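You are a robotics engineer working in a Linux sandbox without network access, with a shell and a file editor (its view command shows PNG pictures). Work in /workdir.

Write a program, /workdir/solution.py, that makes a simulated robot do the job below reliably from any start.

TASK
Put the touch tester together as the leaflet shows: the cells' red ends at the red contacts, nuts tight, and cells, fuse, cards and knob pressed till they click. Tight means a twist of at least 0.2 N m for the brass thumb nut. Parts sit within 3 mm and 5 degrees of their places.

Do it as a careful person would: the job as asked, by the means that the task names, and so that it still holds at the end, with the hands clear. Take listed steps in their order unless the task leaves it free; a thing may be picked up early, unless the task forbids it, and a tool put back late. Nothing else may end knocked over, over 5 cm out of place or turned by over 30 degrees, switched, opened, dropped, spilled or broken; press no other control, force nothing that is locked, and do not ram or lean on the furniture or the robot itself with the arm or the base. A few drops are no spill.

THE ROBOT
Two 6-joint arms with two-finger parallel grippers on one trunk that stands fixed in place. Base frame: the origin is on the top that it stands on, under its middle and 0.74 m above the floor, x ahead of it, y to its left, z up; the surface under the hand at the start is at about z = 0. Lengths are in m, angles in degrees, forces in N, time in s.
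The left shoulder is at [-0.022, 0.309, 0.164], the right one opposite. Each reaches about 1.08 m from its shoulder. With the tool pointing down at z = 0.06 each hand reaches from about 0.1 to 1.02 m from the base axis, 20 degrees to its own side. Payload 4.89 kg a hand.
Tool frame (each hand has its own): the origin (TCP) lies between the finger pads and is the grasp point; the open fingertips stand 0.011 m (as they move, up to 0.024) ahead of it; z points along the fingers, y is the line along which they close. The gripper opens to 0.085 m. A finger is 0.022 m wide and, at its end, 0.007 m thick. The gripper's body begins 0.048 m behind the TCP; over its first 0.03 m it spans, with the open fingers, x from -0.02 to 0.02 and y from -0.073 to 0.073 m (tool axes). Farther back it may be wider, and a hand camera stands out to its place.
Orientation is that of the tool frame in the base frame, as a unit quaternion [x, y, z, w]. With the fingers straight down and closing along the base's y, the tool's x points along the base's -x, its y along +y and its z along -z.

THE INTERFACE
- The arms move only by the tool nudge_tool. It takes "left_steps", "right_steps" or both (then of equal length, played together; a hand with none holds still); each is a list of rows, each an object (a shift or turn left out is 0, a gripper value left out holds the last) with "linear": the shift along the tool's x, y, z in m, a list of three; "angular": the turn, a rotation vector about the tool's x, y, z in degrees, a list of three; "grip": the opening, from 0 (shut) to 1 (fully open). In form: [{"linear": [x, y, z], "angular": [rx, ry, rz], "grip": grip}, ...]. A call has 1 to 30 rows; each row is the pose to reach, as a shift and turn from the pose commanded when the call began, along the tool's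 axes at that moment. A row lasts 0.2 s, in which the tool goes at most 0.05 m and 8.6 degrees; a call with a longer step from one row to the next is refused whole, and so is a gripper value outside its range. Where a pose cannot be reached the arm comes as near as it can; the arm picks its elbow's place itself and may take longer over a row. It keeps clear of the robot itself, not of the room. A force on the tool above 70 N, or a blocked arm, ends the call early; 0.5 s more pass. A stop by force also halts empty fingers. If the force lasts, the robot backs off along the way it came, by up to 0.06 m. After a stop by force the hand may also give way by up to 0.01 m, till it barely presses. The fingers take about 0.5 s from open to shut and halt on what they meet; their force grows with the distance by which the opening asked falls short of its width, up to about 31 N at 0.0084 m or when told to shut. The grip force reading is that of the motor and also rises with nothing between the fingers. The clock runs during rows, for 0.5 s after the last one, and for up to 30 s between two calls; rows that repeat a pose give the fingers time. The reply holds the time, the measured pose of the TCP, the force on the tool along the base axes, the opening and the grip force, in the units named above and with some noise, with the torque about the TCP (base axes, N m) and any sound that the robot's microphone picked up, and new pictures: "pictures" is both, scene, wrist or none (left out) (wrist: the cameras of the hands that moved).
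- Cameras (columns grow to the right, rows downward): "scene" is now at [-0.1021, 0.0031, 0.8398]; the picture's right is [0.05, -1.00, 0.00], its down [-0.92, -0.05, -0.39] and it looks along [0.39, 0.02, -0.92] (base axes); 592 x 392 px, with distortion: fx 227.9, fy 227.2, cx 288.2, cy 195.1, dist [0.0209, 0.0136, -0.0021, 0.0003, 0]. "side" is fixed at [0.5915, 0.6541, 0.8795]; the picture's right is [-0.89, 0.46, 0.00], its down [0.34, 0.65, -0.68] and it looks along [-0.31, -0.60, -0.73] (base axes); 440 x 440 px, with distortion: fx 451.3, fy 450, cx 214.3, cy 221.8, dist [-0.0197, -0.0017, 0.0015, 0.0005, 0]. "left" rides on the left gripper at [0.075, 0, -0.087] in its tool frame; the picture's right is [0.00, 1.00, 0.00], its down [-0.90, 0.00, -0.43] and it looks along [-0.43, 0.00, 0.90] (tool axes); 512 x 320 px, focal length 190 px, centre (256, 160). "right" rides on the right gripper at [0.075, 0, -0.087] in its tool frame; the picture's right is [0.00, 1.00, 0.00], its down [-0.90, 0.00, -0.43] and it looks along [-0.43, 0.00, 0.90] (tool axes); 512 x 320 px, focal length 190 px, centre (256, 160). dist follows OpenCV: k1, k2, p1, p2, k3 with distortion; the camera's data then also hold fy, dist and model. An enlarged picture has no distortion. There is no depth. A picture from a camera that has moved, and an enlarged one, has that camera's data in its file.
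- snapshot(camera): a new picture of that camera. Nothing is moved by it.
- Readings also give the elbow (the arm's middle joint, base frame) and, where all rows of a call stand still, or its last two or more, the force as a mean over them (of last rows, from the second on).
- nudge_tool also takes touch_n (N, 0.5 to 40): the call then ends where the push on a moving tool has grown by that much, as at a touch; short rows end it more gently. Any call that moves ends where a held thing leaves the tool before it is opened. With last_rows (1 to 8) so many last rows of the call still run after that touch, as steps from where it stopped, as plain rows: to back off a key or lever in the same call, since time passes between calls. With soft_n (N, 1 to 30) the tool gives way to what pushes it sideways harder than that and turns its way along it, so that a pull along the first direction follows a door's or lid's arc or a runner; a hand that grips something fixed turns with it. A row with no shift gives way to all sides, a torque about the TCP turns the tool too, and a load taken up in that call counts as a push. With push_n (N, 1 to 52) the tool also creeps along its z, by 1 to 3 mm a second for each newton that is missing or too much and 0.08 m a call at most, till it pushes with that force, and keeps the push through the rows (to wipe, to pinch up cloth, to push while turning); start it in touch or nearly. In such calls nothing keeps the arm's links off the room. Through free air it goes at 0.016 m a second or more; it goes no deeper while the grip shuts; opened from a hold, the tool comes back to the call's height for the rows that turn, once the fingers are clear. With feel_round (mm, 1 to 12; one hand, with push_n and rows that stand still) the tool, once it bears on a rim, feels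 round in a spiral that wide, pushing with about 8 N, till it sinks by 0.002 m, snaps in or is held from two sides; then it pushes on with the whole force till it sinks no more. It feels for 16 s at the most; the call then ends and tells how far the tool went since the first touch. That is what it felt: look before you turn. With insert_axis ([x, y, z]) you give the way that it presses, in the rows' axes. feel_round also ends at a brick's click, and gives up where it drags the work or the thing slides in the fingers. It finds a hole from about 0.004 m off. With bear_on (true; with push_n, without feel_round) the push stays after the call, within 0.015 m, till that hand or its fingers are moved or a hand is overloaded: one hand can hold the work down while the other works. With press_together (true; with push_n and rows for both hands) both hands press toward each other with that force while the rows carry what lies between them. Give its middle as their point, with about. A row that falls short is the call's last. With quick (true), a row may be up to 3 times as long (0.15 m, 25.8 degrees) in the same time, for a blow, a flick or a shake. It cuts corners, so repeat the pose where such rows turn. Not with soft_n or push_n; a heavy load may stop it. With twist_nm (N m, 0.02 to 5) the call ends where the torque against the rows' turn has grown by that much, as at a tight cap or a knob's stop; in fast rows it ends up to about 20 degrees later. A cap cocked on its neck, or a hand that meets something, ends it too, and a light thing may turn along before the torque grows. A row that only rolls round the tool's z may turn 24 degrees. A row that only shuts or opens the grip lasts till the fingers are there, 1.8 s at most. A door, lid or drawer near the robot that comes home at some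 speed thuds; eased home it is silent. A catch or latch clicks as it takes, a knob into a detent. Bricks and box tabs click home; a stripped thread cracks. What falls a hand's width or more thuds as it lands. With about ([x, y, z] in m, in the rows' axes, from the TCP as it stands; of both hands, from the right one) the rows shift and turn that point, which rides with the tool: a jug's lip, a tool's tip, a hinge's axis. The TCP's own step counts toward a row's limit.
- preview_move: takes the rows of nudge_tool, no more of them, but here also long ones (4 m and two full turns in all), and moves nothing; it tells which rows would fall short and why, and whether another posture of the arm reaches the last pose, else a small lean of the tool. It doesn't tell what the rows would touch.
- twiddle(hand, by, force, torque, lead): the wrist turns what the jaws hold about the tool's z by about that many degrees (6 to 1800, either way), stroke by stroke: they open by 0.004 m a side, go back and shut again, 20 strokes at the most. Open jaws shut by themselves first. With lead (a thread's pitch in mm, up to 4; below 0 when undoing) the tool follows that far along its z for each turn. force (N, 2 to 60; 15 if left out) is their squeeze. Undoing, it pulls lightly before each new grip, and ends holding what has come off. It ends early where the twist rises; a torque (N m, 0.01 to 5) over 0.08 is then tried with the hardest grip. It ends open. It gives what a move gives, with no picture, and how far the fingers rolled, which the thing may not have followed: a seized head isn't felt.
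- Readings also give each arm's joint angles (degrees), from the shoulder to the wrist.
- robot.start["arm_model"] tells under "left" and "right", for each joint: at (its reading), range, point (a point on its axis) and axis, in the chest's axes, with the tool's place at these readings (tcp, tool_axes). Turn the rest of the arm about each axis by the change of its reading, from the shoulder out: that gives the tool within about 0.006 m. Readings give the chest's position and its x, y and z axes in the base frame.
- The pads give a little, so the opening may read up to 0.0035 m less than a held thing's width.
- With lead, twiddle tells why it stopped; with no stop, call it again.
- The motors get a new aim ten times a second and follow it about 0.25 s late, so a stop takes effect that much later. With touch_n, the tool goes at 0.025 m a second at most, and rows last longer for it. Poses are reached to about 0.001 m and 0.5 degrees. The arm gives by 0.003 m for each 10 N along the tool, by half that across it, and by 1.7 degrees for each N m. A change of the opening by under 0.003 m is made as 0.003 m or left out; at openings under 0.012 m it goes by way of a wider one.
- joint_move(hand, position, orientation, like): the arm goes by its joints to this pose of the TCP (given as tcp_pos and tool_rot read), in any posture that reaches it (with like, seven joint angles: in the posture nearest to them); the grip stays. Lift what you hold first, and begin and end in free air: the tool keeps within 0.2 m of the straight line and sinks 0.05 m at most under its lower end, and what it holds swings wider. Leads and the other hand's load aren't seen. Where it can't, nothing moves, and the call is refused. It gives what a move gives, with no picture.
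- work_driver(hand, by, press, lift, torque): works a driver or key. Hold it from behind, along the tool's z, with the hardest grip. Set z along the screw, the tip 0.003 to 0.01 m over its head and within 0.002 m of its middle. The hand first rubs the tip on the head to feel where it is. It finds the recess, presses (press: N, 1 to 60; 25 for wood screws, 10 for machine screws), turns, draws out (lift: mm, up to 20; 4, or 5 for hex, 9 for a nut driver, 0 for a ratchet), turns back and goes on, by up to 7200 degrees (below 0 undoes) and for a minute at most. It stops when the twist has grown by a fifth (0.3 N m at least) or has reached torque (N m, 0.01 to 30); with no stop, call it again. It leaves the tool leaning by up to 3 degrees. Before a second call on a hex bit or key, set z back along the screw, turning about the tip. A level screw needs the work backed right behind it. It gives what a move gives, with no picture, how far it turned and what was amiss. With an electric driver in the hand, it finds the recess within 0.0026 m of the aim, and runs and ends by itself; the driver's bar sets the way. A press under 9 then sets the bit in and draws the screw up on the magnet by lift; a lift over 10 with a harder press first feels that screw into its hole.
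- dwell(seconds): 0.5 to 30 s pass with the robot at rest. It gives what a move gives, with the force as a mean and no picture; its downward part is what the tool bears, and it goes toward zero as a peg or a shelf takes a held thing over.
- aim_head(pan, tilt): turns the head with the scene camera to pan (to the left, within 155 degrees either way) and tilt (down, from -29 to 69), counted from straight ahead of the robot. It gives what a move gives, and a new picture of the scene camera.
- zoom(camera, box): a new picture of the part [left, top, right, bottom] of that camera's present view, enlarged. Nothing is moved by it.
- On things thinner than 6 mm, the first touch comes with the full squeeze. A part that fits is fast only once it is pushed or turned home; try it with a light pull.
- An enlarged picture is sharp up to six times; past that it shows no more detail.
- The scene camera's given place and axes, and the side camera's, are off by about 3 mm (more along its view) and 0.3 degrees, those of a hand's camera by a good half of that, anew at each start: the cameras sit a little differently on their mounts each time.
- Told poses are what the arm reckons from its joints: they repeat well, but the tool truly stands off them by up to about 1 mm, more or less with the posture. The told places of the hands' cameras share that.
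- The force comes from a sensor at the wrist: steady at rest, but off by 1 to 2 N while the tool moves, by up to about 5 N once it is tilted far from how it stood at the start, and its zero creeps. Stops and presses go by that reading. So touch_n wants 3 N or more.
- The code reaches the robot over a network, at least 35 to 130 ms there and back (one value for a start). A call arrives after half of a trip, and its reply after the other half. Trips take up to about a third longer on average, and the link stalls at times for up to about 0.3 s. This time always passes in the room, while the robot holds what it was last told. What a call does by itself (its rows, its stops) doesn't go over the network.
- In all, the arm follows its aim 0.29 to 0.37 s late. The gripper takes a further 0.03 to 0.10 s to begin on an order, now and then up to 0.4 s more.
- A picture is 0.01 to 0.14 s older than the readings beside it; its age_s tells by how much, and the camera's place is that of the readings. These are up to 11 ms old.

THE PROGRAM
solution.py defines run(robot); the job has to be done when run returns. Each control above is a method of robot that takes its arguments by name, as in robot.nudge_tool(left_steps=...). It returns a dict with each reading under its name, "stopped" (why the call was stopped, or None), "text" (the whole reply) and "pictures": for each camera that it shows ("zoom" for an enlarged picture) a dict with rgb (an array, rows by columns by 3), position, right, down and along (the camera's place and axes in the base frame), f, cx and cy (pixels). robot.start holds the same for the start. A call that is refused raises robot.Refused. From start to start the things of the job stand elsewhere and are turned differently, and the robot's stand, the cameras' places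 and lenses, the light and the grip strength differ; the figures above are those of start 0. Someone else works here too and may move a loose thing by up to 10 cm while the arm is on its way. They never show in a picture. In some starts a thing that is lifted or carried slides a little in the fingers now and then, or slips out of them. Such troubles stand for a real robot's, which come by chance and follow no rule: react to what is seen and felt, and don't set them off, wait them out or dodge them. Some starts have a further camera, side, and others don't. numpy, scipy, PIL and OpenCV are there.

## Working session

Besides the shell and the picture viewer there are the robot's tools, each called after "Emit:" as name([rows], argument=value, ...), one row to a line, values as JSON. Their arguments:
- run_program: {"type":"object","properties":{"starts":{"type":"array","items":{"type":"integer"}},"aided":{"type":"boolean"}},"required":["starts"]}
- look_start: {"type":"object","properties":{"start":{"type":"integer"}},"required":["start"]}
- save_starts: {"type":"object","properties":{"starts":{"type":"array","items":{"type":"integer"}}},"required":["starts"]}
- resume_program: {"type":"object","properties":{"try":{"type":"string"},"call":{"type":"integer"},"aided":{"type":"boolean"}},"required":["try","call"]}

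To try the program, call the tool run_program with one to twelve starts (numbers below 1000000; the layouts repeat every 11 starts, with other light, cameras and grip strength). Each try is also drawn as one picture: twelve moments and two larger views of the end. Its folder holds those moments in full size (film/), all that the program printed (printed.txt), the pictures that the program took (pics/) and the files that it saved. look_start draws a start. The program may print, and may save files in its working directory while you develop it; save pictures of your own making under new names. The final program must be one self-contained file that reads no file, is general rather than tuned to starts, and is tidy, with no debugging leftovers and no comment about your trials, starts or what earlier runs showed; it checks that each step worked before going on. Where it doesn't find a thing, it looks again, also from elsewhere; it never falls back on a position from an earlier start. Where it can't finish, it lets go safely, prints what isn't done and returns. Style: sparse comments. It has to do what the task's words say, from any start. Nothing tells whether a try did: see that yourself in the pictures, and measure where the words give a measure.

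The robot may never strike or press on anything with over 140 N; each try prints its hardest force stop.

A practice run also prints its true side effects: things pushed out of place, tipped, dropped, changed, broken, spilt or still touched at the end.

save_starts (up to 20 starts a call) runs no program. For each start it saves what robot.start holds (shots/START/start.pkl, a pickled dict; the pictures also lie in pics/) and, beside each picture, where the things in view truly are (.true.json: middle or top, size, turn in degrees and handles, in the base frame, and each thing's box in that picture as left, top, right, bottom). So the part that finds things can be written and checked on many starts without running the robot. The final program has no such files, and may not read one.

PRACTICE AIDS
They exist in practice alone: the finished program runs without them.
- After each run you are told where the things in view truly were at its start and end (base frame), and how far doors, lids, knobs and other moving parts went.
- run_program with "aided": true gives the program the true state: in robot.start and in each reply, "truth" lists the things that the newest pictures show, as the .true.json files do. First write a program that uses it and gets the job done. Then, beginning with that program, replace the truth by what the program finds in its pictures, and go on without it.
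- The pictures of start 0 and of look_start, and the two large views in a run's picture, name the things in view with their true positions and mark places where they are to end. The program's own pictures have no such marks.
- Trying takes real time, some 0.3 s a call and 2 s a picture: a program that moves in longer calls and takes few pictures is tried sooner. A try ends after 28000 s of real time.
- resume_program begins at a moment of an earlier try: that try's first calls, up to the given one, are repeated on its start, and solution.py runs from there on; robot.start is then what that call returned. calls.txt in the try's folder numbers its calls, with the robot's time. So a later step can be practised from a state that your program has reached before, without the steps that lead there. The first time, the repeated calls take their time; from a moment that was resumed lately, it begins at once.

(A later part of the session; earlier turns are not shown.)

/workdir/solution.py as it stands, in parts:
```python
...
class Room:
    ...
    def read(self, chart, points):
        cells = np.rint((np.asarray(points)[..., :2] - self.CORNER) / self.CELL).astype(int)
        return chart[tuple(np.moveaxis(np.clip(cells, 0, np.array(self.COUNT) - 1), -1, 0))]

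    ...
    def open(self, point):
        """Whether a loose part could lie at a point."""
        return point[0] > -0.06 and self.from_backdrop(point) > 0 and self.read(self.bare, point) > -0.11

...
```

```bash
cd /workdir; sed -n '1,/^class Thing/p' src/d_sight.py
```

```text
# ---------------------------------------------------------------- finding things by colour

HUES = {MAT: (172, 202, 0.17, 0.43), RED: (335, 371, 0.4, 1.1), ORANGE: (11, 35, 0.4, 1.1), YELLOW: (35, 68, 0.33, 1.1),
        GREEN: (95, 160, 0.15, 1.1), BLUE: (210, 245, 0.46, 1.1), PURPLE: (250, 305, 0.3, 1.1)}
MAT_RGB = np.array([75.0, 101.0, 105.0])


def mat_colour(views):
    """How a camera shows the mat, which sets its white balance."""
    pixels = np.vstack([view.rgb[::4, ::4].reshape(-1, 3) for view in views]).astype(np.float32)
    h, s, v = cv2.cvtColor(pixels[None], cv2.COLOR_RGB2HSV)[0].T
    teal = (h > 150) & (h < 210) & (s > 0.14) & (s < 0.45) & (v > 0.6 * np.median(v))
    return np.median(pixels[teal], axis=0) if teal.sum() > 500 else MAT_RGB


def paint(view, mat):
    """Sorts the pixels into colour classes."""
    rgb = cv2.GaussianBlur((view.rgb * MAT_RGB / mat).astype(np.float32), (0, 0), 0.8)
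    h, s, v = cv2.split(cv2.cvtColor(rgb, cv2.COLOR_RGB2HSV))
    labels = np.full(h.shape, GREY, np.uint16)
    for colour, (h0, h1, s0, s1) in HUES.items():
        labels[((h - h0) % 360 < h1 - h0) & (s > s0) & (s < s1) & (v > 26)] = colour
    share = (labels == MAT).astype(np.float32)
    lit, cover = (cv2.GaussianBlur(cv2.resize(a, (64, 40), interpolation=cv2.INTER_AREA), (0, 0), 4)
                  for a in (share * v, share))
    light = cv2.resize((lit + 0.002 * MAT_RGB[2]) / (cover + 0.002), tuple(view.size))
    labels[(labels == MAT) & (v < 0.6 * light)] = GREY
    labels[(labels == GREY) & (s < 0.22) & (v > 1.08 * light)] = WHITE
    labels[(labels == GREY) & (s < 0.22) & (v > 0.75 * light)] |= PALE
    labels[(view.rgb[..., :2].min(2) > 240) & (view.rgb[..., 2] < 232)] = YELLOW  # glare on brass
    view.colours = labels
    blank(view)


def blank(view):
    """Labels the pixels by their colours, but for those that show the robot or a screen."""
    pixels = np.stack(np.meshgrid(np.arange(4, view.size[0], 8), np.arange(4, view.size[1], 8)), -1)
    hidden = view.blocked(view.on_level(pixels.reshape(-1, 2), 0.01)).reshape(pixels.shape[:2])
    view.labels = view.colours * cv2.resize((~hidden).astype(np.uint8), tuple(view.size), interpolation=cv2.INTER_NEAREST)


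def expect(view, things):
    """Marks the pixels whose colours are those of known things."""
    coats = np.zeros_like(view.colours)
    for thing in things:
        for colours, solid in thing.kind.coat:
            corners = np.clip(view.project(apply(thing.T, solid)), -9000, 9000).astype(np.int32)
            cv2.fillConvexPoly(coats, cv2.convexHull(corners), colours)
    spare = np.ones((2 * int(3 * MM * view.f / view.eye[2]) + 1,) * 2)
    coats = sum(cv2.dilate(coats & (1 << k), spare) for k in range(9))
    view.colours = np.where(view.colours & coats, view.colours | EXPECTED, view.colours % EXPECTED)
    view.labels = view.colours * (view.labels > 0)


def novel(labels, colours):
    return (labels & colours > 0) & (labels < EXPECTED)


def labels_of(view, pixels):
    x, y = np.moveaxis(np.clip(pixels, 0, view.size - 1).astype(int), -1, 0)
    return view.labels[y, x] * view.inside(pixels)


def labels_at(view, points):
    return labels_of(view, view.project(points))


def steepness(view, point):
    return max(0.0, unit(view.eye - point)[2])


def agreement(views, kind, poses):
    """How well the colours in the pictures agree with a kind of thing at each of the poses."""
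    points = placed(poses, kind.probes)
    hits, seen = np.full(points.shape[:2], 0.01), np.full(points.shape[:2], 0.025)
    for view in views:
        labels, weight = labels_at(view, points), steepness(view, points.mean((0, 1))) ** 4
        if len(poses) == 1:
            labels = labels * ~view.blocked(points[0], -1 * MM)
        hits += weight * (labels & kind.looks(view, poses) > 0)
        seen += weight * (labels > 0)
    return (hits / seen) @ kind.weights


def likeness(views, kind, poses):
    """The agreement, weighed by how well the outline of a small thing follows the edge of its colour."""
    marks = agreement(views, kind, poses)
    if kind.core:
        (colours, solid), ways = kind.coat[0], ring(0, 0, 1, 0, 12)[:, :2]
        best = np.argsort(-marks)[:2500]
        points, hits = placed(poses[best], solid), []
        for view in views:
            pixels = view.project(points)
            rim = np.take_along_axis(pixels, np.argmax(pixels @ ways.T, axis=1)[..., None], axis=1)
            runs = np.roll(rim, -1, axis=1) - rim
            lengths = np.linalg.norm(runs, axis=2, keepdims=True) + 1e-9
            outward = runs[..., ::-1] * (1, -1) / lengths * MM * view.f / math.dist(view.eye, points[0, 0])
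            for part, step in itertools.product((0.2, 0.8), (-2.5, -1, 1, 2.5)):
                labels = labels_of(view, rim + part * runs + step * outward)
                right = np.where(labels > 0, labels & (colours if step < 0 else ANY - colours) > 0, 0.6)
                hits.append(np.average(right, axis=1, weights=lengths[..., 0]))
        marks *= np.bincount(best, np.mean(hits, axis=0), len(marks))
    return marks


def shows(views, kind, T):
    """False if a picture shows other colours where the thing should be."""
    own = kind.colours & MAT == 0
    points = apply(T, kind.probes[own])
    for view in views:
        labels = labels_at(view, points) * ~view.blocked(points, -1 * MM)
        if kind.weights[own] @ ((labels & kind.looks(view, T[None])[0, own] > 0) - 0.45 * (labels > 0)) < -0.03:
            return False
    return True


def floor_under(point, known):
    """The height of the mat, or else of the tester's floor or cover, under a point."""
    decks = [(thing, apply(inv(thing.T), point)) for thing in known if thing.kind.deck]
    return max((apply(thing.T, (x, y, thing.kind.deck))[2] for thing, (x, y, _) in decks
                if abs(x) < 0.105 and abs(y) < 0.09), default=0.0)


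def at_rest(kind, T, known):
    """Takes out of a pose the turns that a round thing does not show, the noise if it lies flat on a floor,
    and the lean of a card in a slot, which would jam if drawn out so."""
    middle, R = apply(T, kind.shape.middle), T[:3, :3]
    if kind.axis is not None and abs(R[2] @ kind.axis) < 0.95:
        side = R.T @ unit(np.cross(EZ, R @ kind.axis))
        R = R @ frame(kind.axis, side) @ frame(kind.axis, EY).T
    k = np.argmax(np.abs(R[2]))
    level = rot(np.degrees(np.cross(R[:, k] * np.sign(R[2, k]), EZ))) @ R
    height = floor_under(middle, known) - ((kind.shape.points - kind.shape.middle) @ level[2]).min()
    grounded = abs(middle[2] - height) < 2.2 * MM
    if grounded and math.acos(min(1, abs(R[2, k]))) < (3.6 if kind.axis is EZ else 1.8) * MM / kind.reach:
        R, middle[2] = level, height
    elif kind.standing and R[2, 2] > 0.995:
        R = level
    return pose(middle - R @ kind.shape.middle, R)


def facing(views, point, reach, most=6):
    """The pictures that show the surroundings of a point best."""
    spots = point + np.vstack([ring(0, 0, r * reach, 0, 6) for r in (0.1, 0.5, 0.9)])
    worth = [np.mean(labels_at(view, spots) > 0) * steepness(view, point) ** 3 for view in views]
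    return [views[k] for k in np.argsort(worth)[::-1][:most] if worth[k] > 0.12 * max(worth) > 0]


def sites(views, kind, floor, least):
    """Places where one of the kind's telling patches shows that is not part of a known thing,
    each with its sights: (eye, ray, possible middles)."""
    found = []
    for view, (colours, middles, area) in itertools.product(views, kind.patches):
        gaps = np.ones((1 + int(1.5 * MM * view.f / view.eye[2]),) * 2)
        mask = cv2.morphologyEx(novel(view.colours, colours).astype(np.uint8), cv2.MORPH_CLOSE, gaps)
        _, patch, stats, centres = cv2.connectedComponentsWithStats(mask)
        hidden = np.bincount(patch[view.labels == 0], minlength=len(stats))
        stats[hidden > 0.4 * stats[:, 4], 4] = 0
        stats, pixels = stats[1:], centres[1:] + 0.5
        points = view.on_level(pixels, floor + apply(kind.rests[0], middles[0])[2])
        areas = stats[:, 4] * ((points - view.eye) @ view.T[:3, 2] / view.f / MM) ** 2
        whole = view.inside(stats[:, :2], 1) & view.inside(stats[:, :2] + stats[:, 2:4], 1)
        for k in np.flatnonzero((areas > least * area[0]) & (areas < area[1]) & (stats[:, 4] > 5)):
            worth = steepness(view, points[k]) - 0.3 * (not whole[k])
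            found.append((worth, points[k], (view.eye, view.rays(pixels[k]), middles)))
    groups = []
    for worth, point, sight in sorted(found, key=lambda f: -f[0]):
        group = next((g for p, g in groups if np.linalg.norm(p - point) < 0.014), None)
        if group is not None:
            group.append(sight)
        elif worth > 0.35:
            groups.append((point, [sight]))
    return groups


def guesses(kind, rest, sights, lifts):
    """Poses, for one way of lying, that put a telling patch where it is seen."""
    turned = turns(EZ, kind.yaws) @ rest
    poses = []
    for eye, ray, middles in sights:
        for middle, lift in itertools.product(middles, lifts):
            point = eye + ray * (apply(rest, middle)[2] + lift - eye[2]) / ray[2]
            poses.append(turned.copy())
            poses[-1][:, :3, 3] = point - turned[:, :3, :3] @ middle
    return np.concatenate(poses)


def pale_edges(view, pixel):
    """For six directions, how plainly an edge between pale shades runs near each pixel."""
    dx, dy = (cv2.Sobel(view.tone.mean(2), cv2.CV_32F, *order) for order in ((1, 0), (0, 1)))
    strength, way = 1 - 2.5 / (2.5 + dx * dx + dy * dy), np.arctan2(dy, dx) * 6 / np.pi
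    pale = cv2.erode((view.labels & (WHITE | PALE) > 0).astype(np.uint8), np.ones((5, 5)))
    near = np.ones((1 + 2 * round(1.2 * MM / pixel),) * 2)
    edges = np.array([cv2.dilate(strength * pale * (np.abs((way - k + 3) % 6 - 3) < 0.75), near) for k in range(6)])
    return np.where(pale, edges - 0.7 * np.roll(edges, 3, axis=0), 0.15)


def traces(views, kind, cover, allowed):
    """Guesses, by its edges alone, at the pose of a white thing on the white cover."""
    spots = apply(cover.T, grid(np.arange(-99, 100, 3), np.arange(-84, 85, 3), [cover.kind.deck / MM]) * MM)
    spots = spots[[allowed(spot) for spot in spots]]
    if not len(spots):
        return []
    rests = [shifted(rest, -apply(rest, kind.shape.middle) * (1, 1, 0)) for rest in kind.rests[1:]]
    attitudes = np.concatenate([turns(EZ, range(0, 360, 8)) @ rest for rest in rests])
    marks, middle = np.zeros((len(attitudes), len(spots))), spots.mean(0)
    for view in facing(views, middle, 0.03, 2):
        pixel = math.dist(view.eye, middle) / view.f
        edges, open_view = pale_edges(view, pixel), copy.copy(view)
        open_view.screens = []
        for row, T in zip(marks, attitudes):
            _, _, points, normals = edge_samples(open_view, kind.shape, shifted(T, middle), 5 * MM / pixel)
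            x, y = np.moveaxis(np.clip(view.project(spots[:, None] + apply(T, points)), 0, view.size - 1).astype(int), -1, 0)
            ways = np.rint(np.arctan2(normals[:, 1], normals[:, 0]) * 6 / np.pi).astype(int) % 6
            row += edges[ways, y, x].sum(1) / (len(points) + 10)
    poses = np.array([shifted(T, spots[k]) for T, k in zip(attitudes, marks.argmax(1))])
    return [T for _, T in unlike_best(kind, poses, marks.max(1) * agreement(views, kind, poses), 8)]


def unlike_best(kind, poses, marks, count):
    """The marks and poses of the best guesses that differ in their attitudes."""
    best = []
    for _ in range(count):
        k = np.argmax(marks)
        best.append((marks[k], poses[k]))
        turn = poses[k, :3, :3].T @ poses[:, :3, :3]
        alike = np.trace(turn, axis1=1, axis2=2) > 2.6 if kind.axis is None else turn @ kind.axis @ kind.axis > 0.85
        marks = np.where(alike, 0, marks)
    return best


def jiggle(views, kind, T, judge, tumbled):
    """Tries small shifts and turns for a better agreement of colours."""
    chance = np.random.default_rng(0)
    middle = apply(T, kind.shape.middle)
    for scale in (1.0, 1.0, 0.5) if tumbled else (1.0, 0.5):
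        steps = chance.normal(0, scale * (1.0 * MM + 0.03 * kind.reach), (300 if tumbled else 120, 6))
        steps *= 1 if tumbled else (1, 1, 0, 0, 0, 1)
        steps[0] = 0
        poses = np.tile(np.eye(4), (len(steps), 1, 1))
        poses[:, :3, :3] = Rotation.from_rotvec(steps[:, 3:] / max(kind.reach, 0.01 if tumbled else 0.02)).as_matrix()
        poses[:, :3, 3] = middle + steps[:, :3]
        poses = poses @ shifted(T, -middle)
        marks = judge(views, kind, poses)
        best = poses[marks >= marks.max() - 0.012]
        T = blend(best) if gap(best[0], best[-1])[1] < 15 else best[0]
    return T


def silhouette(view, colours):
    """The picture reduced to its filled patches of some colours."""
    patches = cv2.findContours(novel(view.labels, colours).astype(np.uint8), cv2.RETR_EXTERNAL, cv2.CHAIN_APPROX_NONE)[0]
    filled = cv2.drawContours(np.zeros(view.rgb.shape, np.uint8), patches, -1, (5, 5, 5), -1)
    plain = copy.copy(view)
    plain.tone = cv2.GaussianBlur(filled.astype(np.float32), (0, 0), 1.0)
    return plain


def refine(views, kind, T, slack, doubt, axes=None, shape=None):
    """Fits a pose that may be off by `doubt`, both directly and by way of the thing's silhouette."""
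    if not views:
        return T, 0.0
    pixel = np.mean([np.linalg.norm(view.eye - apply(T, kind.shape.middle)) / view.f for view in views])
    shape = shape or (kind.standing if kind.standing and T[2, 2] > 0.9 else kind.shape)
    fits = [fit(views, shape, T, slack, np.clip(doubt / pixel, 2.5, 10), axes)]
    if kind.core:
        colours, core = kind.core
        rough = fit([silhouette(view, colours) for view in views], core, T, slack, max(2 * doubt / pixel, 3), axes)[0]
        fits += [fit(views, shape, rough @ flat(EZ * 0, a), slack, np.clip(0.6 * MM / pixel, 2, 5), axes) for a in kind.phases]
    return max(fits, key=lambda f: f[1])


def sighting(views, kind, T, known):
    """The mark and the fitted pose of a thing that is thought to lie at a pose. It loses marks for being sunk
    into what it lies on, or high in the air."""
    middle = apply(T, kind.shape.middle)
    T, score = refine(facing(views, middle, kind.reach, 3), kind, T, kind.slack, 1.5 * MM + 0.02 * kind.reach)
    floor = 0.0 if kind.standing and T[2, 2] > 0.9 else floor_under(apply(T, kind.shape.middle), known)
    height = apply(T, kind.hull)[:, 2].min() - floor
    doubt = 0.014 * min(math.dist(view.eye, middle) for view in views) + 0.02 * kind.reach
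    amiss = np.clip(-height / doubt, 0, 1) ** 2 if height < 0.055 else 1
    return score * agreement(views, kind, T[None])[0] ** 2 * (1 - 0.3 * amiss), T


def locate(views, kind, known, allowed, count=3, floor=0.0, tumbled=False):
    """Sightings of a kind of thing at places that `allowed` accepts, the best first. It lies in a usual way on or
    a little above `floor`, or else has tumbled into any attitude."""
    options = []
    for view in views:
        expect(view, known)
    for point, sights in sites(views, kind, floor, 0.4 if tumbled else 1):
        shown = facing(views, point, 1.5 * kind.reach + 0.01 * tumbled, 4) if allowed(point) else []
        best = []
        if shown and tumbled:
            poses = np.concatenate([guesses(kind, rest, sights[:1], np.arange(0, 0.056, 0.005)) for rest in kind.tumbles])
            best = [(mark, T, likeness) for mark, T in unlike_best(kind, poses, likeness(shown, kind, poses), 8)]
        for rest in kind.rests if shown and not tumbled else ():
            poses = guesses(kind, rest, sights[:2], floor + kind.lifts)
            judge = agreement if rest is kind.rests[0] else likeness
            best += [(agreement(shown, kind, T[None])[0], T, judge)
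                     for _, T in unlike_best(kind, poses, judge(shown, kind, poses), kind.tries)]
        if best and max(guess[0] for guess in best) > (0.4 if tumbled else 0.55):
            options.append((max(guess[0] for guess in best), best, shown))
    sightings = []
    for top, best, shown in sorted(options, key=lambda o: -o[0])[:count]:
        fits = [sighting(shown, kind, jiggle(shown, kind, T, judge, tumbled), known)
                for mark, T, judge in best if mark > top - 0.2]
        mark, T = max(fits, key=lambda f: f[0])
        sightings.append((mark * (0.9 if tumbled else 1), T))
    for cover in (thing for thing in known if thing.kind.name == "cover" and kind.name == "white card" and tumbled):
        fits = [sighting(views, kind, T, known) for T in traces(views, kind, cover, allowed)]
        sightings += [(mark * min(1.0, 2 * mark), T) for mark, T in fits]
    distinct = []
    for mark, T in sorted(sightings, key=lambda s: -s[0]):
        middle, within = apply(T, kind.shape.middle), apply(T, kind.probes[kind.colours & MAT == 0])
        if all(np.linalg.norm(middle - apply(U, kind.shape.middle)) > 0.014 for _, U in distinct) and \
                all(np.mean(thing.distance(within) < -1 * MM) < 0.25 for thing in known):
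            distinct.append((mark, T))
    return distinct


# ---------------------------------------------------------------- the room

class Thing:
```

```bash
cd /workdir && ./build.sh && wc solution.py && python -c "import ast,sys; ast.parse(open('solution.py').read()); print('ok')" && grep -n "open(\|pickle\|truth" solution.py | head; cat build.sh; ls runs | tail -5
```

```text
2514 solution.py
  2514  16718 129468 solution.py
ok
1459:    def open(self, point):
1594:            return self.room.open(point) and letdowns(point) < 3
#!/bin/sh
# build.sh [extra files]  -> solution.py
cat src/[a-z]_*.py "$@" > solution.py && python -c "import ast;ast.parse(open('solution.py').read())" && wc -l solution.py
045_start87
045_start96
045_start97
045_start98
045_start99
```

Emit:
run_program(starts=[107,108,109,110,111,112,113,114,115,116,117,118])

```text
start 107: the program ran to its end; ended at 1349 s after 757 calls; force stops 0; side effects: none; picture: runs/046_start107/film.png
truly, at the start (base frame, m): touch tester chassis middle [0.229, 0.039, 0.026], turned -10.0 degrees; main board middle [0.096, -0.174, 0.02], turned 117.0 degrees; tester cover middle [0.234, 0.279, 0.014], turned -94.0 degrees; cell middle [0.401, -0.417, 0.009], turned -133.0 degrees; cell middle [0.416, -0.243, 0.009], turned 23.0 degrees; fuse middle [0.383, -0.155, 0.003], turned -159.0 degrees; brass thumb nut middle [0.243, 0.55, 0.007], turned -168.0 degrees; round knob middle [0.161, 0.482, 0.008], turned 78.0 degrees; red model card middle [0.308, -0.143, 0.026], turned -90.0 degrees; blue model card middle [0.308, -0.239, 0.026], turned -90.0 degrees; yellow model card middle [0.308, -0.207, 0.026], turned -90.0 degrees; white model card middle [0.308, -0.111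, 0.026], turned -90.0 degrees; tester leaflet middle [0.56, 0.04, 0.133], turned -78.0 degrees; sealed cragfil carton middle [0.617, -0.385, 0.052], turned -93.0 degrees; sealed cragfil carton middle [0.623, -0.51, 0.052], turned -88.0 degrees; sealed cragfil carton middle [0.621, -0.255, 0.052], turned -89.0 degrees
truly, at the end (base frame, m): touch tester chassis middle [0.228, 0.041, 0.026], turned -11.0 degrees; main board middle [0.233, 0.071, 0.034], turned -12.0 degrees; tester cover middle [0.227, 0.041, 0.05], turned -11.0 degrees; cell middle [0.167, 0.0, 0.021], turned -11.0 degrees; cell middle [0.269, -0.02, 0.021], turned -11.0 degrees; fuse middle [0.218, -0.01, 0.021], turned 169.0 degrees; brass thumb nut middle [0.138, 0.039, 0.046], turned 92.0 degrees; brass thumb nut middle [0.31, 0.004, 0.046], turned 77.0 degrees; round knob middle [0.292, 0.059, 0.049], turned -24.0 degrees; red model card middle [0.184, 0.081, 0.041], turned -12.0 degrees; blue model card middle [0.212, 0.075, 0.041], turned -12.0 degrees; yellow model card middle [0.239, 0.069, 0.041], turned -12.0 degrees; white model card middle [0.267, 0.064, 0.041], turned -11.0 degrees; sealed ampelvo carton middle [0.619, 0.49, 0.051], turned -88.0 degrees; sealed cragfil carton middle [0.623, -0.51, 0.052], turned -88.0 degrees; sealed ampelvo carton middle [0.615, 0.615, 0.051], turned -90.0 degrees
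Trying again: there is no way to the nut.

start 108: the program ran to its end; ended at 1646 s after 845 calls; force stops 0; side effects: none; picture: runs/046_start108/film.png
truly, at the start (base frame, m): touch tester chassis middle [0.257, 0.155, 0.026], turned 81.0 degrees; main board middle [0.142, -0.101, 0.026], turned -10.0 degrees; tester cover middle [0.247, 0.406, 0.014], turned -96.0 degrees; cell middle [0.126, -0.243, 0.013], turned -18.0 degrees; cell middle [0.47, -0.149, 0.009], turned 165.0 degrees; fuse middle [0.378, -0.039, 0.003], turned 79.0 degrees; brass thumb nut middle [0.217, 0.6, 0.007], turned -49.0 degrees; brass thumb nut middle [0.465, 0.462, 0.007], turned -16.0 degrees; round knob middle [0.323, 0.587, 0.008], turned -56.0 degrees; red model card middle [0.308, -0.038, 0.026], turned -84.0 degrees; blue model card middle [0.318, -0.134, 0.026], turned -84.0 degrees; yellow model card middle [0.315, -0.102, 0.026], turned -84.0 degrees; white model card middle [0.305, -0.007, 0.026], turned -84.0 degrees; tester leaflet middle [0.559, 0.165, 0.133], turned -94.0 degrees; sealed cragfil carton middle [0.621, -0.155, 0.052], turned -89.0 degrees; sealed ampelvo carton middle [0.611, 0.46, 0.051], turned -92.0 degrees
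truly, at the end (base frame, m): touch tester chassis middle [0.256, 0.157, 0.026], turned 81.0 degrees; main board middle [0.226, 0.161, 0.034], turned 81.0 degrees; tester cover middle [0.256, 0.157, 0.05], turned 81.0 degrees; cell middle [0.315, 0.2, 0.021], turned 82.0 degrees; cell middle [0.299, 0.098, 0.021], turned 81.0 degrees; fuse middle [0.307, 0.149, 0.021], turned 81.0 degrees; brass thumb nut middle [0.289, 0.241, 0.046], turned -165.0 degrees; brass thumb nut middle [0.262, 0.067, 0.046], turned -82.0 degrees; round knob middle [0.235, 0.221, 0.049], turned 162.0 degrees; red model card middle [0.218, 0.112, 0.041], turned -99.0 degrees; blue model card middle [0.222, 0.139, 0.041], turned -98.0 degrees; yellow model card middle [0.227, 0.167, 0.041], turned -99.0 degrees; white model card middle [0.231, 0.195, 0.041], turned -99.0 degrees; sealed ampelvo carton middle [0.611, 0.46, 0.051], turned -92.0 degrees; sealed ampelvo carton middle [0.619, 0.59, 0.051], turned -88.0 degrees; sealed cragfil carton middle [0.623, -0.41, 0.052], turned -88.0 degrees
Trying again: the nut did not come between the pads.

start 109: the program ran to its end; ended at 1466 s after 836 calls; force stops 0; side effects: none; picture: runs/046_start109/film.png
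truly, at the start (base frame, m): touch tester chassis middle [0.295, -0.161, 0.026], turned -94.0 degrees; main board middle [0.069, -0.584, 0.02], turned 84.0 degrees; tester cover middle [0.224, 0.131, 0.014], turned -110.0 degrees; cell middle [0.301, -0.588, 0.009], turned -41.0 degrees; cell middle [0.471, -0.497, 0.009], turned 83.0 degrees; fuse middle [0.386, -0.306, 0.003], turned -26.0 degrees; brass thumb nut middle [0.209, 0.341, 0.007], turned -160.0 degrees; brass thumb nut middle [0.46, 0.211, 0.007], turned -62.0 degrees; round knob middle [0.168, 0.292, 0.008], turned 54.0 degrees; red model card middle [0.304, -0.35, 0.026], turned -91.0 degrees; blue model card middle [0.303, -0.446, 0.026], turned -91.0 degrees; yellow model card middle [0.304, -0.414, 0.026], turned -91.0 degrees; white model card middle [0.304, -0.319, 0.026], turned -91.0 degrees; tester leaflet middle [0.553, -0.156, 0.133], turned -79.0 degrees; sealed cragfil carton middle [0.621, -0.455, 0.052], turned -89.0 degrees; slotted card holder middle [0.304, -0.382, 0.009], turned -91.0 degrees
truly, at the end (base frame, m): touch tester chassis middle [0.262, -0.18, 0.026], turned -93.0 degrees; main board middle [0.292, -0.182, 0.034], turned -93.0 degrees; tester cover middle [0.263, -0.18, 0.05], turned -93.0 degrees; cell middle [0.213, -0.126, 0.021], turned -93.0 degrees; cell middle [0.208, -0.229, 0.021], turned -93.0 degrees; fuse middle [0.21, -0.177, 0.021], turned -93.0 degrees; brass thumb nut middle [0.238, -0.267, 0.046], turned -96.0 degrees; brass thumb nut middle [0.247, -0.091, 0.046], turned -111.0 degrees; round knob middle [0.289, -0.242, 0.049], turned 159.0 degrees; red model card middle [0.295, -0.132, 0.041], turned -93.0 degrees; blue model card middle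 [0.293, -0.16, 0.041], turned -92.0 degrees; yellow model card middle [0.292, -0.188, 0.041], turned -93.0 degrees; white model card middle [0.29, -0.216, 0.041], turned -93.0 degrees; sealed cragfil carton middle [0.617, -0.585, 0.052], turned -93.0 degrees; sealed cragfil carton middle [0.621, -0.455, 0.052], turned -89.0 degrees; slotted card holder middle [0.304, -0.381, 0.009], turned -90.0 degrees
Trying again: the blue card does not seem to sit in its seat.
Trying again: the tester is no longer where it was.

start 110: the program ran to its end; ended at 1375 s after 788 calls; force stops 0; side effects: none; picture: runs/046_start110/film.png
truly, at the start (base frame, m): touch tester chassis middle [0.29, -0.072, 0.026], turned 2.0 degrees; main board middle [0.388, -0.285, 0.018], turned 83.0 degrees; tester cover middle [0.19, 0.16, 0.014], turned -80.0 degrees; cell middle [0.349, -0.478, 0.009], turned 29.0 degrees; cell middle [0.434, -0.414, 0.009], turned 166.0 degrees; fuse middle [0.158, -0.266, 0.01], turned -22.0 degrees; brass thumb nut middle [0.171, 0.34, 0.007], turned 112.0 degrees; brass thumb nut middle [0.262, 0.338, 0.007], turned 140.0 degrees; round knob middle [0.218, 0.45, 0.008], turned -176.0 degrees; red model card middle [0.308, -0.242, 0.026], turned -90.0 degrees; blue model card middle [0.308, -0.338, 0.026], turned -90.0 degrees; yellow model card middle [0.308, -0.306, 0.026], turned -90.0 degrees; white model card middle [0.308, -0.211, 0.026], turned -90.0 degrees; tester leaflet middle [0.583, -0.031, 0.133], turned -81.0 degrees; cell rest middle [0.253, -0.425, 0.007], turned -90.0 degrees; sealed cragfil carton middle [0.617, -0.485, 0.052], turned -92.0 degrees
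truly, at the end (base frame, m): touch tester chassis middle [0.29, -0.071, 0.026], turned 2.0 degrees; main board middle [0.289, -0.041, 0.034], turned 2.0 degrees; tester cover middle [0.29, -0.071, 0.05], turned 2.0 degrees; cell middle [0.344, -0.121, 0.021], turned 2.0 degrees; cell middle [0.24, -0.125, 0.021], turned 2.0 degrees; brass thumb nut middle [0.203, -0.094, 0.046], turned 89.0 degrees; brass thumb nut middle [0.378, -0.087, 0.046], turned 88.0 degrees; round knob middle [0.349, -0.038, 0.049], turned 158.0 degrees; red model card middle [0.239, -0.043, 0.041], turned 2.0 degrees; blue model card middle [0.267, -0.042, 0.041], turned 2.0 degrees; yellow model card middle [0.295, -0.04, 0.041], turned 2.0 degrees; white model card middle [0.323, -0.039, 0.041], turned 2.0 degrees; sealed ampelvo carton middle [0.615, 0.515, 0.051], turned -90.0 degrees; sealed cragfil carton middle [0.617, -0.485, 0.052], turned -92.0 degrees; sealed cragfil carton middle [0.623, -0.61, 0.052], turned -88.0 degrees; cell rest middle [0.253, -0.425, 0.007], turned -90.0 degrees
Trying again: the cell slipped out of the fingers.
Trying again: the left arm was stopped on its way: stopped in row 10 (left hand): the held thing left the tool; the commanded pose is now the measured one.

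start 111: the program ran to its end; ended at 1434 s after 736 calls; force stops 0; side effects: none; picture: runs/046_start111/film.png
truly, at the start (base frame, m): touch tester chassis middle [0.218, 0.006, 0.026], turned -18.0 degrees; main board middle [0.04, -0.215, 0.028], turned -3.0 degrees; tester cover middle [0.219, 0.249, 0.014], turned -88.0 degrees; cell middle [0.288, -0.458, 0.009], turned -126.0 degrees; cell middle [0.345, -0.406, 0.009], turned 40.0 degrees; fuse middle [0.362, -0.248, 0.003], turned 127.0 degrees; brass thumb nut middle [0.289, 0.418, 0.007], turned -91.0 degrees; brass thumb nut middle [0.24, 0.515, 0.007], turned -4.0 degrees; round knob middle [0.349, 0.426, 0.008], turned -157.0 degrees; red model card middle [0.247, -0.183, 0.026], turned -87.0 degrees; blue model card middle [0.252, -0.279, 0.026], turned -87.0 degrees; yellow model card middle [0.25, -0.247, 0.026], turned -87.0 degrees; white model card middle [0.246, -0.152, 0.026], turned -87.0 degrees; tester leaflet middle [0.514, 0.011, 0.133], turned -104.0 degrees; sealed cragfil carton middle [0.567, -0.435, 0.052], turned -93.0 degrees; sealed cragfil carton middle [0.571, -0.305, 0.052], turned -89.0 degrees
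truly, at the end (base frame, m): touch tester chassis middle [0.217, 0.007, 0.026], turned -18.0 degrees; main board middle [0.226, 0.036, 0.034], turned -18.0 degrees; tester cover middle [0.216, 0.007, 0.05], turned -18.0 degrees; cell middle [0.25, -0.059, 0.021], turned -18.0 degrees; cell middle [0.151, -0.026, 0.021], turned -19.0 degrees; fuse middle [0.2, -0.042, 0.021], turned 161.0 degrees; brass thumb nut middle [0.294, -0.04, 0.046], turned -173.0 degrees; brass thumb nut middle [0.127, 0.016, 0.046], turned -126.0 degrees; round knob middle [0.283, 0.017, 0.049], turned 143.0 degrees; red model card middle [0.179, 0.051, 0.041], turned -18.0 degrees; blue model card middle [0.206, 0.042, 0.041], turned -18.0 degrees; yellow model card middle [0.232, 0.034, 0.041], turned -19.0 degrees; white model card middle [0.259, 0.025, 0.041], turned -18.0 degrees; sealed ampelvo carton middle [0.565, 0.565, 0.051], turned -90.0 degrees; sealed cragfil carton middle [0.573, -0.56, 0.052], turned -88.0 degrees; sealed ampelvo carton middle [0.569, 0.44, 0.051], turned -88.0 degrees
Trying again: there is no way to the board.
Trying again: there is no way to the board.

start 112: the program ran to its end; ended at 1311 s after 744 calls; force stops 0; side effects: none; picture: runs/046_start112/film.png
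truly, at the start (base frame, m): touch tester chassis middle [0.308, 0.058, 0.026], turned -82.0 degrees; main board middle [0.083, -0.174, 0.026], turned -84.0 degrees; tester cover middle [0.309, 0.31, 0.014], turned -7.0 degrees; cell middle [0.16, -0.343, 0.009], turned 65.0 degrees; cell middle [0.254, -0.208, 0.009], turned 116.0 degrees; fuse middle [0.293, -0.132, 0.003], turned -85.0 degrees; brass thumb nut middle [0.355, 0.555, 0.007], turned 74.0 degrees; brass thumb nut middle [0.376, 0.473, 0.007], turned 126.0 degrees; round knob middle [0.199, 0.441, 0.008], turned -107.0 degrees; red model card middle [0.387, -0.147, 0.026], turned -82.0 degrees; blue model card middle [0.401, -0.242, 0.026], turned -82.0 degrees; yellow model card middle [0.396, -0.21, 0.026], turned -82.0 degrees; white model card middle [0.382, -0.116, 0.026], turned -82.0 degrees; sealed ampelvo carton middle [0.611, 0.36, 0.051], turned -92.0 degrees; sealed cragfil carton middle [0.621, -0.255, 0.052], turned -89.0 degrees; tester leaflet middle [0.559, 0.029, 0.133], turned -94.0 degrees
truly, at the end (base frame, m): touch tester chassis middle [0.307, 0.059, 0.026], turned -82.0 degrees; main board middle [0.337, 0.063, 0.034], turned -82.0 degrees; tester cover middle [0.306, 0.058, 0.05], turned -82.0 degrees; cell middle [0.263, 0.0, 0.021], turned -82.0 degrees; cell middle [0.248, 0.103, 0.021], turned -82.0 degrees; fuse middle [0.256, 0.052, 0.021], turned 99.0 degrees; brass thumb nut middle [0.275, 0.143, 0.046], turned -26.0 degrees; brass thumb nut middle [0.3, -0.031, 0.046], turned 35.0 degrees; round knob middle [0.345, 0.004, 0.049], turned 179.0 degrees; red model card middle [0.329, 0.113, 0.041], turned -82.0 degrees; blue model card middle [0.333, 0.084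, 0.041], turned -82.0 degrees; yellow model card middle [0.337, 0.057, 0.041], turned -82.0 degrees; white model card middle [0.342, 0.029, 0.041], turned -82.0 degrees; sealed ampelvo carton middle [0.619, 0.49, 0.051], turned -88.0 degrees; sealed cragfil carton middle [0.623, -0.51, 0.052], turned -88.0 degrees; sealed ampelvo carton middle [0.615, 0.615, 0.051], turned -90.0 degrees

start 113: the program ran to its end; ended at 1352 s after 734 calls; force stops 0; side effects: none; picture: runs/046_start113/film.png
truly, at the start (base frame, m): touch tester chassis middle [0.3, 0.01, 0.026], turned -91.0 degrees; main board middle [0.111, -0.165, 0.018], turned -88.0 degrees; tester cover middle [0.329, 0.267, 0.014], turned -13.0 degrees; cell middle [0.189, -0.377, 0.009], turned 67.0 degrees; cell middle [0.323, -0.445, 0.011], turned -66.0 degrees; fuse middle [0.434, -0.132, 0.003], turned 59.0 degrees; brass thumb nut middle [0.062, 0.19, 0.007], turned 105.0 degrees; brass thumb nut middle [0.22, 0.449, 0.007], turned 23.0 degrees; round knob middle [0.116, 0.317, 0.008], turned 15.0 degrees; red model card middle [0.322, -0.204, 0.026], turned -88.0 degrees; blue model card middle [0.326, -0.3, 0.026], turned -88.0 degrees; yellow model card middle [0.324, -0.268, 0.026], turned -88.0 degrees; white model card middle [0.32, -0.173, 0.026], turned -88.0 degrees; tester leaflet middle [0.569, -0.007, 0.133], turned -89.0 degrees; sealed cragfil carton middle [0.617, -0.435, 0.052], turned -92.0 degrees; sealed cragfil carton middle [0.623, -0.56, 0.052], turned -88.0 degrees
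truly, at the end (base frame, m): touch tester chassis middle [0.298, 0.011, 0.026], turned -91.0 degrees; main board middle [0.328, 0.01, 0.034], turned -91.0 degrees; tester cover middle [0.298, 0.01, 0.05], turned -91.0 degrees; cell middle [0.245, -0.04, 0.021], turned -91.0 degrees; fuse middle [0.246, 0.012, 0.021], turned 89.0 degrees; brass thumb nut middle [0.28, 0.099, 0.046], turned 134.0 degrees; brass thumb nut middle [0.277, -0.077, 0.046], turned -62.0 degrees; round knob middle [0.327, -0.05, 0.049], turned 6.0 degrees; red model card middle [0.329, 0.06, 0.041], turned -91.0 degrees; blue model card middle [0.328, 0.032, 0.041], turned -91.0 degrees; yellow model card middle [0.328, 0.004, 0.041], turned -91.0 degrees; white model card middle [0.327, -0.024, 0.041], turned -91.0 degrees; cell rest middle [0.362, -0.388, 0.007], turned -81.0 degrees; sealed cragfil carton middle [0.623, -0.56, 0.052], turned -88.0 degrees; sealed ampelvo carton middle [0.619, 0.44, 0.051], turned -88.0 degrees; sealed cragfil carton middle [0.617, -0.435, 0.052], turned -92.0 degrees

start 114: the program ran to its end; ended at 1409 s after 767 calls; force stops 0; side effects: none; picture: runs/046_start114/film.png
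truly, at the start (base frame, m): touch tester chassis middle [0.306, -0.057, 0.026], turned 178.0 degrees; main board middle [0.068, -0.134, 0.028], turned -146.0 degrees; tester cover middle [0.198, 0.223, 0.014], turned -171.0 degrees; cell middle [0.303, -0.42, 0.013], turned -3.0 degrees; cell middle [0.402, -0.4, 0.009], turned 12.0 degrees; fuse middle [0.358, -0.265, 0.003], turned -152.0 degrees; brass thumb nut middle [0.194, 0.394, 0.007], turned -33.0 degrees; brass thumb nut middle [0.319, 0.423, 0.007], turned -95.0 degrees; round knob middle [0.403, 0.342, 0.008], turned 100.0 degrees; red model card middle [0.3, -0.245, 0.026], turned -94.0 degrees; blue model card middle [0.294, -0.34, 0.026], turned -94.0 degrees; yellow model card middle [0.296, -0.308, 0.026], turned -94.0 degrees; white model card middle [0.302, -0.214, 0.026], turned -94.0 degrees; tester leaflet middle [0.592, -0.062, 0.133], turned -84.0 degrees; sealed cragfil carton middle [0.623, -0.61, 0.052], turned -88.0 degrees; sealed cragfil carton middle [0.617, -0.485, 0.052], turned -92.0 degrees
truly, at the end (base frame, m): touch tester chassis middle [0.306, -0.055, 0.026], turned 178.0 degrees; main board middle [0.304, -0.085, 0.034], turned 178.0 degrees; tester cover middle [0.305, -0.055, 0.05], turned 177.0 degrees; cell middle [0.256, -0.001, 0.021], turned 177.0 degrees; cell middle [0.36, -0.005, 0.021], turned 178.0 degrees; fuse middle [0.308, -0.003, 0.021], turned 178.0 degrees; brass thumb nut middle [0.394, -0.039, 0.046], turned -79.0 degrees; brass thumb nut middle [0.219, -0.032, 0.046], turned 176.0 degrees; round knob middle [0.244, -0.082, 0.049], turned 64.0 degrees; red model card middle [0.354, -0.087, 0.041], turned -3.0 degrees; blue model card middle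 [0.327, -0.086, 0.041], turned -3.0 degrees; yellow model card middle [0.299, -0.085, 0.041], turned -3.0 degrees; white model card middle [0.271, -0.084, 0.041], turned -3.0 degrees; sealed ampelvo carton middle [0.615, 0.515, 0.051], turned -90.0 degrees; sealed cragfil carton middle [0.617, -0.485, 0.052], turned -92.0 degrees; cell rest middle [0.287, -0.417, 0.007], turned -96.0 degrees
Trying again: the fingers met something beside the cell.
Trying again: the fingers met something beside the cell.

start 115: the program ran to its end; ended at 1390 s after 736 calls; force stops 0; side effects: none; picture: runs/046_start115/film.png
truly, at the start (base frame, m): touch tester chassis middle [0.175, -0.152, 0.026], turned -168.0 degrees; main board middle [0.199, -0.512, 0.031], turned 4.0 degrees; tester cover middle [0.244, 0.132, 0.014], turned -102.0 degrees; cell middle [0.231, -0.612, 0.009], turned 132.0 degrees; cell middle [0.336, -0.578, 0.009], turned 18.0 degrees; fuse middle [0.347, -0.464, 0.003], turned -13.0 degrees; brass thumb nut middle [0.071, 0.237, 0.007], turned 60.0 degrees; brass thumb nut middle [0.32, 0.313, 0.007], turned 165.0 degrees; round knob middle [0.383, 0.223, 0.008], turned 109.0 degrees; red model card middle [0.362, -0.235, 0.026], turned -88.0 degrees; blue model card middle [0.365, -0.331, 0.026], turned -88.0 degrees; yellow model card middle [0.364, -0.299, 0.026], turned -88.0 degrees; white model card middle [0.36, -0.204, 0.026], turned -88.0 degrees; sealed cragfil carton middle [0.621, -0.455, 0.052], turned -89.0 degrees; tester leaflet middle [0.531, -0.146, 0.133], turned -88.0 degrees; sealed cragfil carton middle [0.617, -0.585, 0.052], turned -92.0 degrees
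truly, at the end (base frame, m): touch tester chassis middle [0.174, -0.154, 0.026], turned -166.0 degrees; main board middle [0.18, -0.183, 0.034], turned -166.0 degrees; tester cover middle [0.174, -0.154, 0.05], turned -166.0 degrees; cell middle [0.111, -0.115, 0.021], turned -166.0 degrees; cell middle [0.212, -0.091, 0.021], turned -166.0 degrees; fuse middle [0.162, -0.103, 0.021], turned 14.0 degrees; brass thumb nut middle [0.255, -0.113, 0.046], turned 66.0 degrees; brass thumb nut middle [0.084, -0.155, 0.046], turned 48.0 degrees; round knob middle [0.122, -0.197, 0.049], turned 79.0 degrees; red model card middle [0.229, -0.171, 0.041], turned 14.0 degrees; blue model card middle [0.202, -0.178, 0.041], turned 13.0 degrees; yellow model card middle [0.175, -0.184, 0.041], turned 14.0 degrees; white model card middle [0.148, -0.191, 0.041], turned 14.0 degrees; sealed cragfil carton middle [0.617, -0.585, 0.052], turned -92.0 degrees; sealed cragfil carton middle [0.621, -0.455, 0.052], turned -89.0 degrees; sealed ampelvo carton middle [0.615, 0.415, 0.051], turned -90.0 degrees

start 116: the program ran to its end; ended at 1503 s after 818 calls; force stops 0; side effects: none; picture: runs/046_start116/film.png
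truly, at the start (base frame, m): touch tester chassis middle [0.296, -0.053, 0.026], turned -100.0 degrees; main board middle [0.087, -0.216, 0.031], turned -170.0 degrees; tester cover middle [0.329, 0.231, 0.014], turned 90.0 degrees; cell middle [0.355, -0.543, 0.009], turned -104.0 degrees; cell middle [0.428, -0.395, 0.009], turned 78.0 degrees; fuse middle [0.385, -0.245, 0.003], turned 77.0 degrees; brass thumb nut middle [0.096, 0.298, 0.007], turned 39.0 degrees; brass thumb nut middle [0.173, 0.187, 0.007], turned -100.0 degrees; round knob middle [0.192, 0.453, 0.008], turned 48.0 degrees; red model card middle [0.308, -0.242, 0.026], turned -90.0 degrees; blue model card middle [0.308, -0.338, 0.026], turned -90.0 degrees; yellow model card middle [0.308, -0.306, 0.026], turned -90.0 degrees; white model card middle [0.308, -0.211, 0.026], turned -90.0 degrees; tester leaflet middle [0.588, -0.051, 0.133], turned -87.0 degrees; sealed cragfil carton middle [0.617, -0.485, 0.052], turned -92.0 degrees; cell rest middle [0.253, -0.425, 0.007], turned -90.0 degrees
truly, at the end (base frame, m): touch tester chassis middle [0.296, -0.054, 0.026], turned -99.0 degrees; main board middle [0.326, -0.059, 0.034], turned -99.0 degrees; tester cover middle [0.296, -0.054, 0.05], turned -100.0 degrees; cell middle [0.236, -0.097, 0.021], turned -100.0 degrees; cell middle [0.253, 0.006, 0.021], turned -99.0 degrees; fuse middle [0.245, -0.045, 0.021], turned 80.0 degrees; brass thumb nut middle [0.262, -0.137, 0.046], turned 29.0 degrees; brass thumb nut middle [0.291, 0.036, 0.046], turned 167.0 degrees; round knob middle [0.316, -0.118, 0.049], turned -47.0 degrees; red model card middle [0.333, -0.01, 0.041], turned -100.0 degrees; blue model card middle [0.329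, -0.037, 0.041], turned -100.0 degrees; yellow model card middle [0.325, -0.065, 0.041], turned -100.0 degrees; white model card middle [0.32, -0.093, 0.041], turned -100.0 degrees; sealed ampelvo carton middle [0.615, 0.515, 0.051], turned -90.0 degrees; sealed cragfil carton middle [0.617, -0.485, 0.052], turned -92.0 degrees; sealed cragfil carton middle [0.623, -0.61, 0.052], turned -88.0 degrees
Trying again: the left arm was stopped on its way: stopped in row 5 (left hand): the held thing left the tool; the commanded pose is now the measured one.

start 117: the program ran to its end; ended at 1392 s after 754 calls; force stops 0; side effects: none; picture: runs/046_start117/film.png
truly, at the start (base frame, m): touch tester chassis middle [0.22, 0.141, 0.026], turned -84.0 degrees; main board middle [0.124, -0.093, 0.025], turned -174.0 degrees; tester cover middle [0.297, 0.407, 0.014], turned 77.0 degrees; cell middle [0.11, -0.201, 0.009], turned 25.0 degrees; cell middle [0.249, -0.305, 0.009], turned -34.0 degrees; fuse middle [0.247, -0.076, 0.008], turned 0.0 degrees; brass thumb nut middle [0.257, 0.572, 0.007], turned 31.0 degrees; brass thumb nut middle [0.339, 0.57, 0.007], turned -79.0 degrees; round knob middle [0.382, 0.62, 0.008], turned 126.0 degrees; red model card middle [0.373, 0.02, 0.026], turned -90.0 degrees; blue model card middle [0.372, -0.076, 0.026], turned -90.0 degrees; yellow model card middle [0.372, -0.044, 0.026], turned -90.0 degrees; white model card middle [0.373, 0.051, 0.026], turned -90.0 degrees; tester leaflet middle [0.531, 0.162, 0.133], turned -87.0 degrees; slotted card holder middle [0.372, -0.013, 0.009], turned -90.0 degrees; sealed cragfil carton middle [0.621, -0.155, 0.052], turned -89.0 degrees
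truly, at the end (base frame, m): touch tester chassis middle [0.217, 0.143, 0.026], turned -84.0 degrees; main board middle [0.247, 0.146, 0.034], turned -84.0 degrees; tester cover middle [0.217, 0.143, 0.05], turned -84.0 degrees; cell middle [0.16, 0.189, 0.021], turned -84.0 degrees; cell middle [0.171, 0.085, 0.021], turned -84.0 degrees; fuse middle [0.166, 0.137, 0.021], turned 96.0 degrees; brass thumb nut middle [0.207, 0.053, 0.046], turned -105.0 degrees; brass thumb nut middle [0.188, 0.228, 0.046], turned 167.0 degrees; round knob middle [0.253, 0.086, 0.049], turned 1.0 degrees; red model card middle [0.242, 0.196, 0.041], turned -84.0 degrees; blue model card middle [0.245, 0.168, 0.041], turned -84.0 degrees; yellow model card middle [0.247, 0.14, 0.041], turned -84.0 degrees; white model card middle [0.25, 0.112, 0.041], turned -84.0 degrees; sealed ampelvo carton middle [0.611, 0.46, 0.051], turned -92.0 degrees; sealed ampelvo carton middle [0.619, 0.59, 0.051], turned -88.0 degrees; sealed cragfil carton middle [0.623, -0.41, 0.052], turned -88.0 degrees

start 118: the program ran to its end; ended at 1319 s after 750 calls; force stops 0; side effects: none; picture: runs/046_start118/film.png
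truly, at the start (base frame, m): touch tester chassis middle [0.229, 0.039, 0.026], turned -10.0 degrees; main board middle [0.096, -0.174, 0.02], turned 117.0 degrees; tester cover middle [0.234, 0.279, 0.014], turned -94.0 degrees; cell middle [0.401, -0.417, 0.009], turned -133.0 degrees; cell middle [0.416, -0.243, 0.009], turned 23.0 degrees; fuse middle [0.383, -0.155, 0.003], turned -159.0 degrees; brass thumb nut middle [0.243, 0.55, 0.007], turned -168.0 degrees; round knob middle [0.161, 0.482, 0.008], turned 78.0 degrees; red model card middle [0.308, -0.143, 0.026], turned -90.0 degrees; blue model card middle [0.308, -0.239, 0.026], turned -90.0 degrees; yellow model card middle [0.308, -0.207, 0.026], turned -90.0 degrees; white model card middle [0.308, -0.111, 0.026], turned -90.0 degrees; tester leaflet middle [0.56, 0.04, 0.133], turned -78.0 degrees; sealed cragfil carton middle [0.623, -0.51, 0.052], turned -88.0 degrees; sealed cragfil carton middle [0.617, -0.385, 0.052], turned -93.0 degrees; sealed cragfil carton middle [0.621, -0.255, 0.052], turned -89.0 degrees
truly, at the end (base frame, m): touch tester chassis middle [0.228, 0.04, 0.026], turned -11.0 degrees; main board middle [0.233, 0.069, 0.034], turned -11.0 degrees; tester cover middle [0.228, 0.04, 0.05], turned -11.0 degrees; cell middle [0.27, -0.021, 0.021], turned -11.0 degrees; cell middle [0.167, -0.001, 0.021], turned -11.0 degrees; fuse middle [0.218, -0.011, 0.021], turned -11.0 degrees; brass thumb nut middle [0.138, 0.037, 0.046], turned 77.0 degrees; brass thumb nut middle [0.311, 0.004, 0.046], turned 76.0 degrees; round knob middle [0.292, 0.058, 0.049], turned -29.0 degrees; red model card middle [0.184, 0.079, 0.041], turned -12.0 degrees; blue model card middle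 [0.212, 0.074, 0.041], turned -11.0 degrees; yellow model card middle [0.239, 0.068, 0.041], turned -11.0 degrees; white model card middle [0.267, 0.063, 0.041], turned -11.0 degrees; sealed ampelvo carton middle [0.619, 0.49, 0.051], turned -88.0 degrees; sealed cragfil carton middle [0.623, -0.51, 0.052], turned -88.0 degrees; sealed ampelvo carton middle [0.615, 0.615, 0.051], turned -90.0 degrees
Trying again: there is no way to the nut.
```

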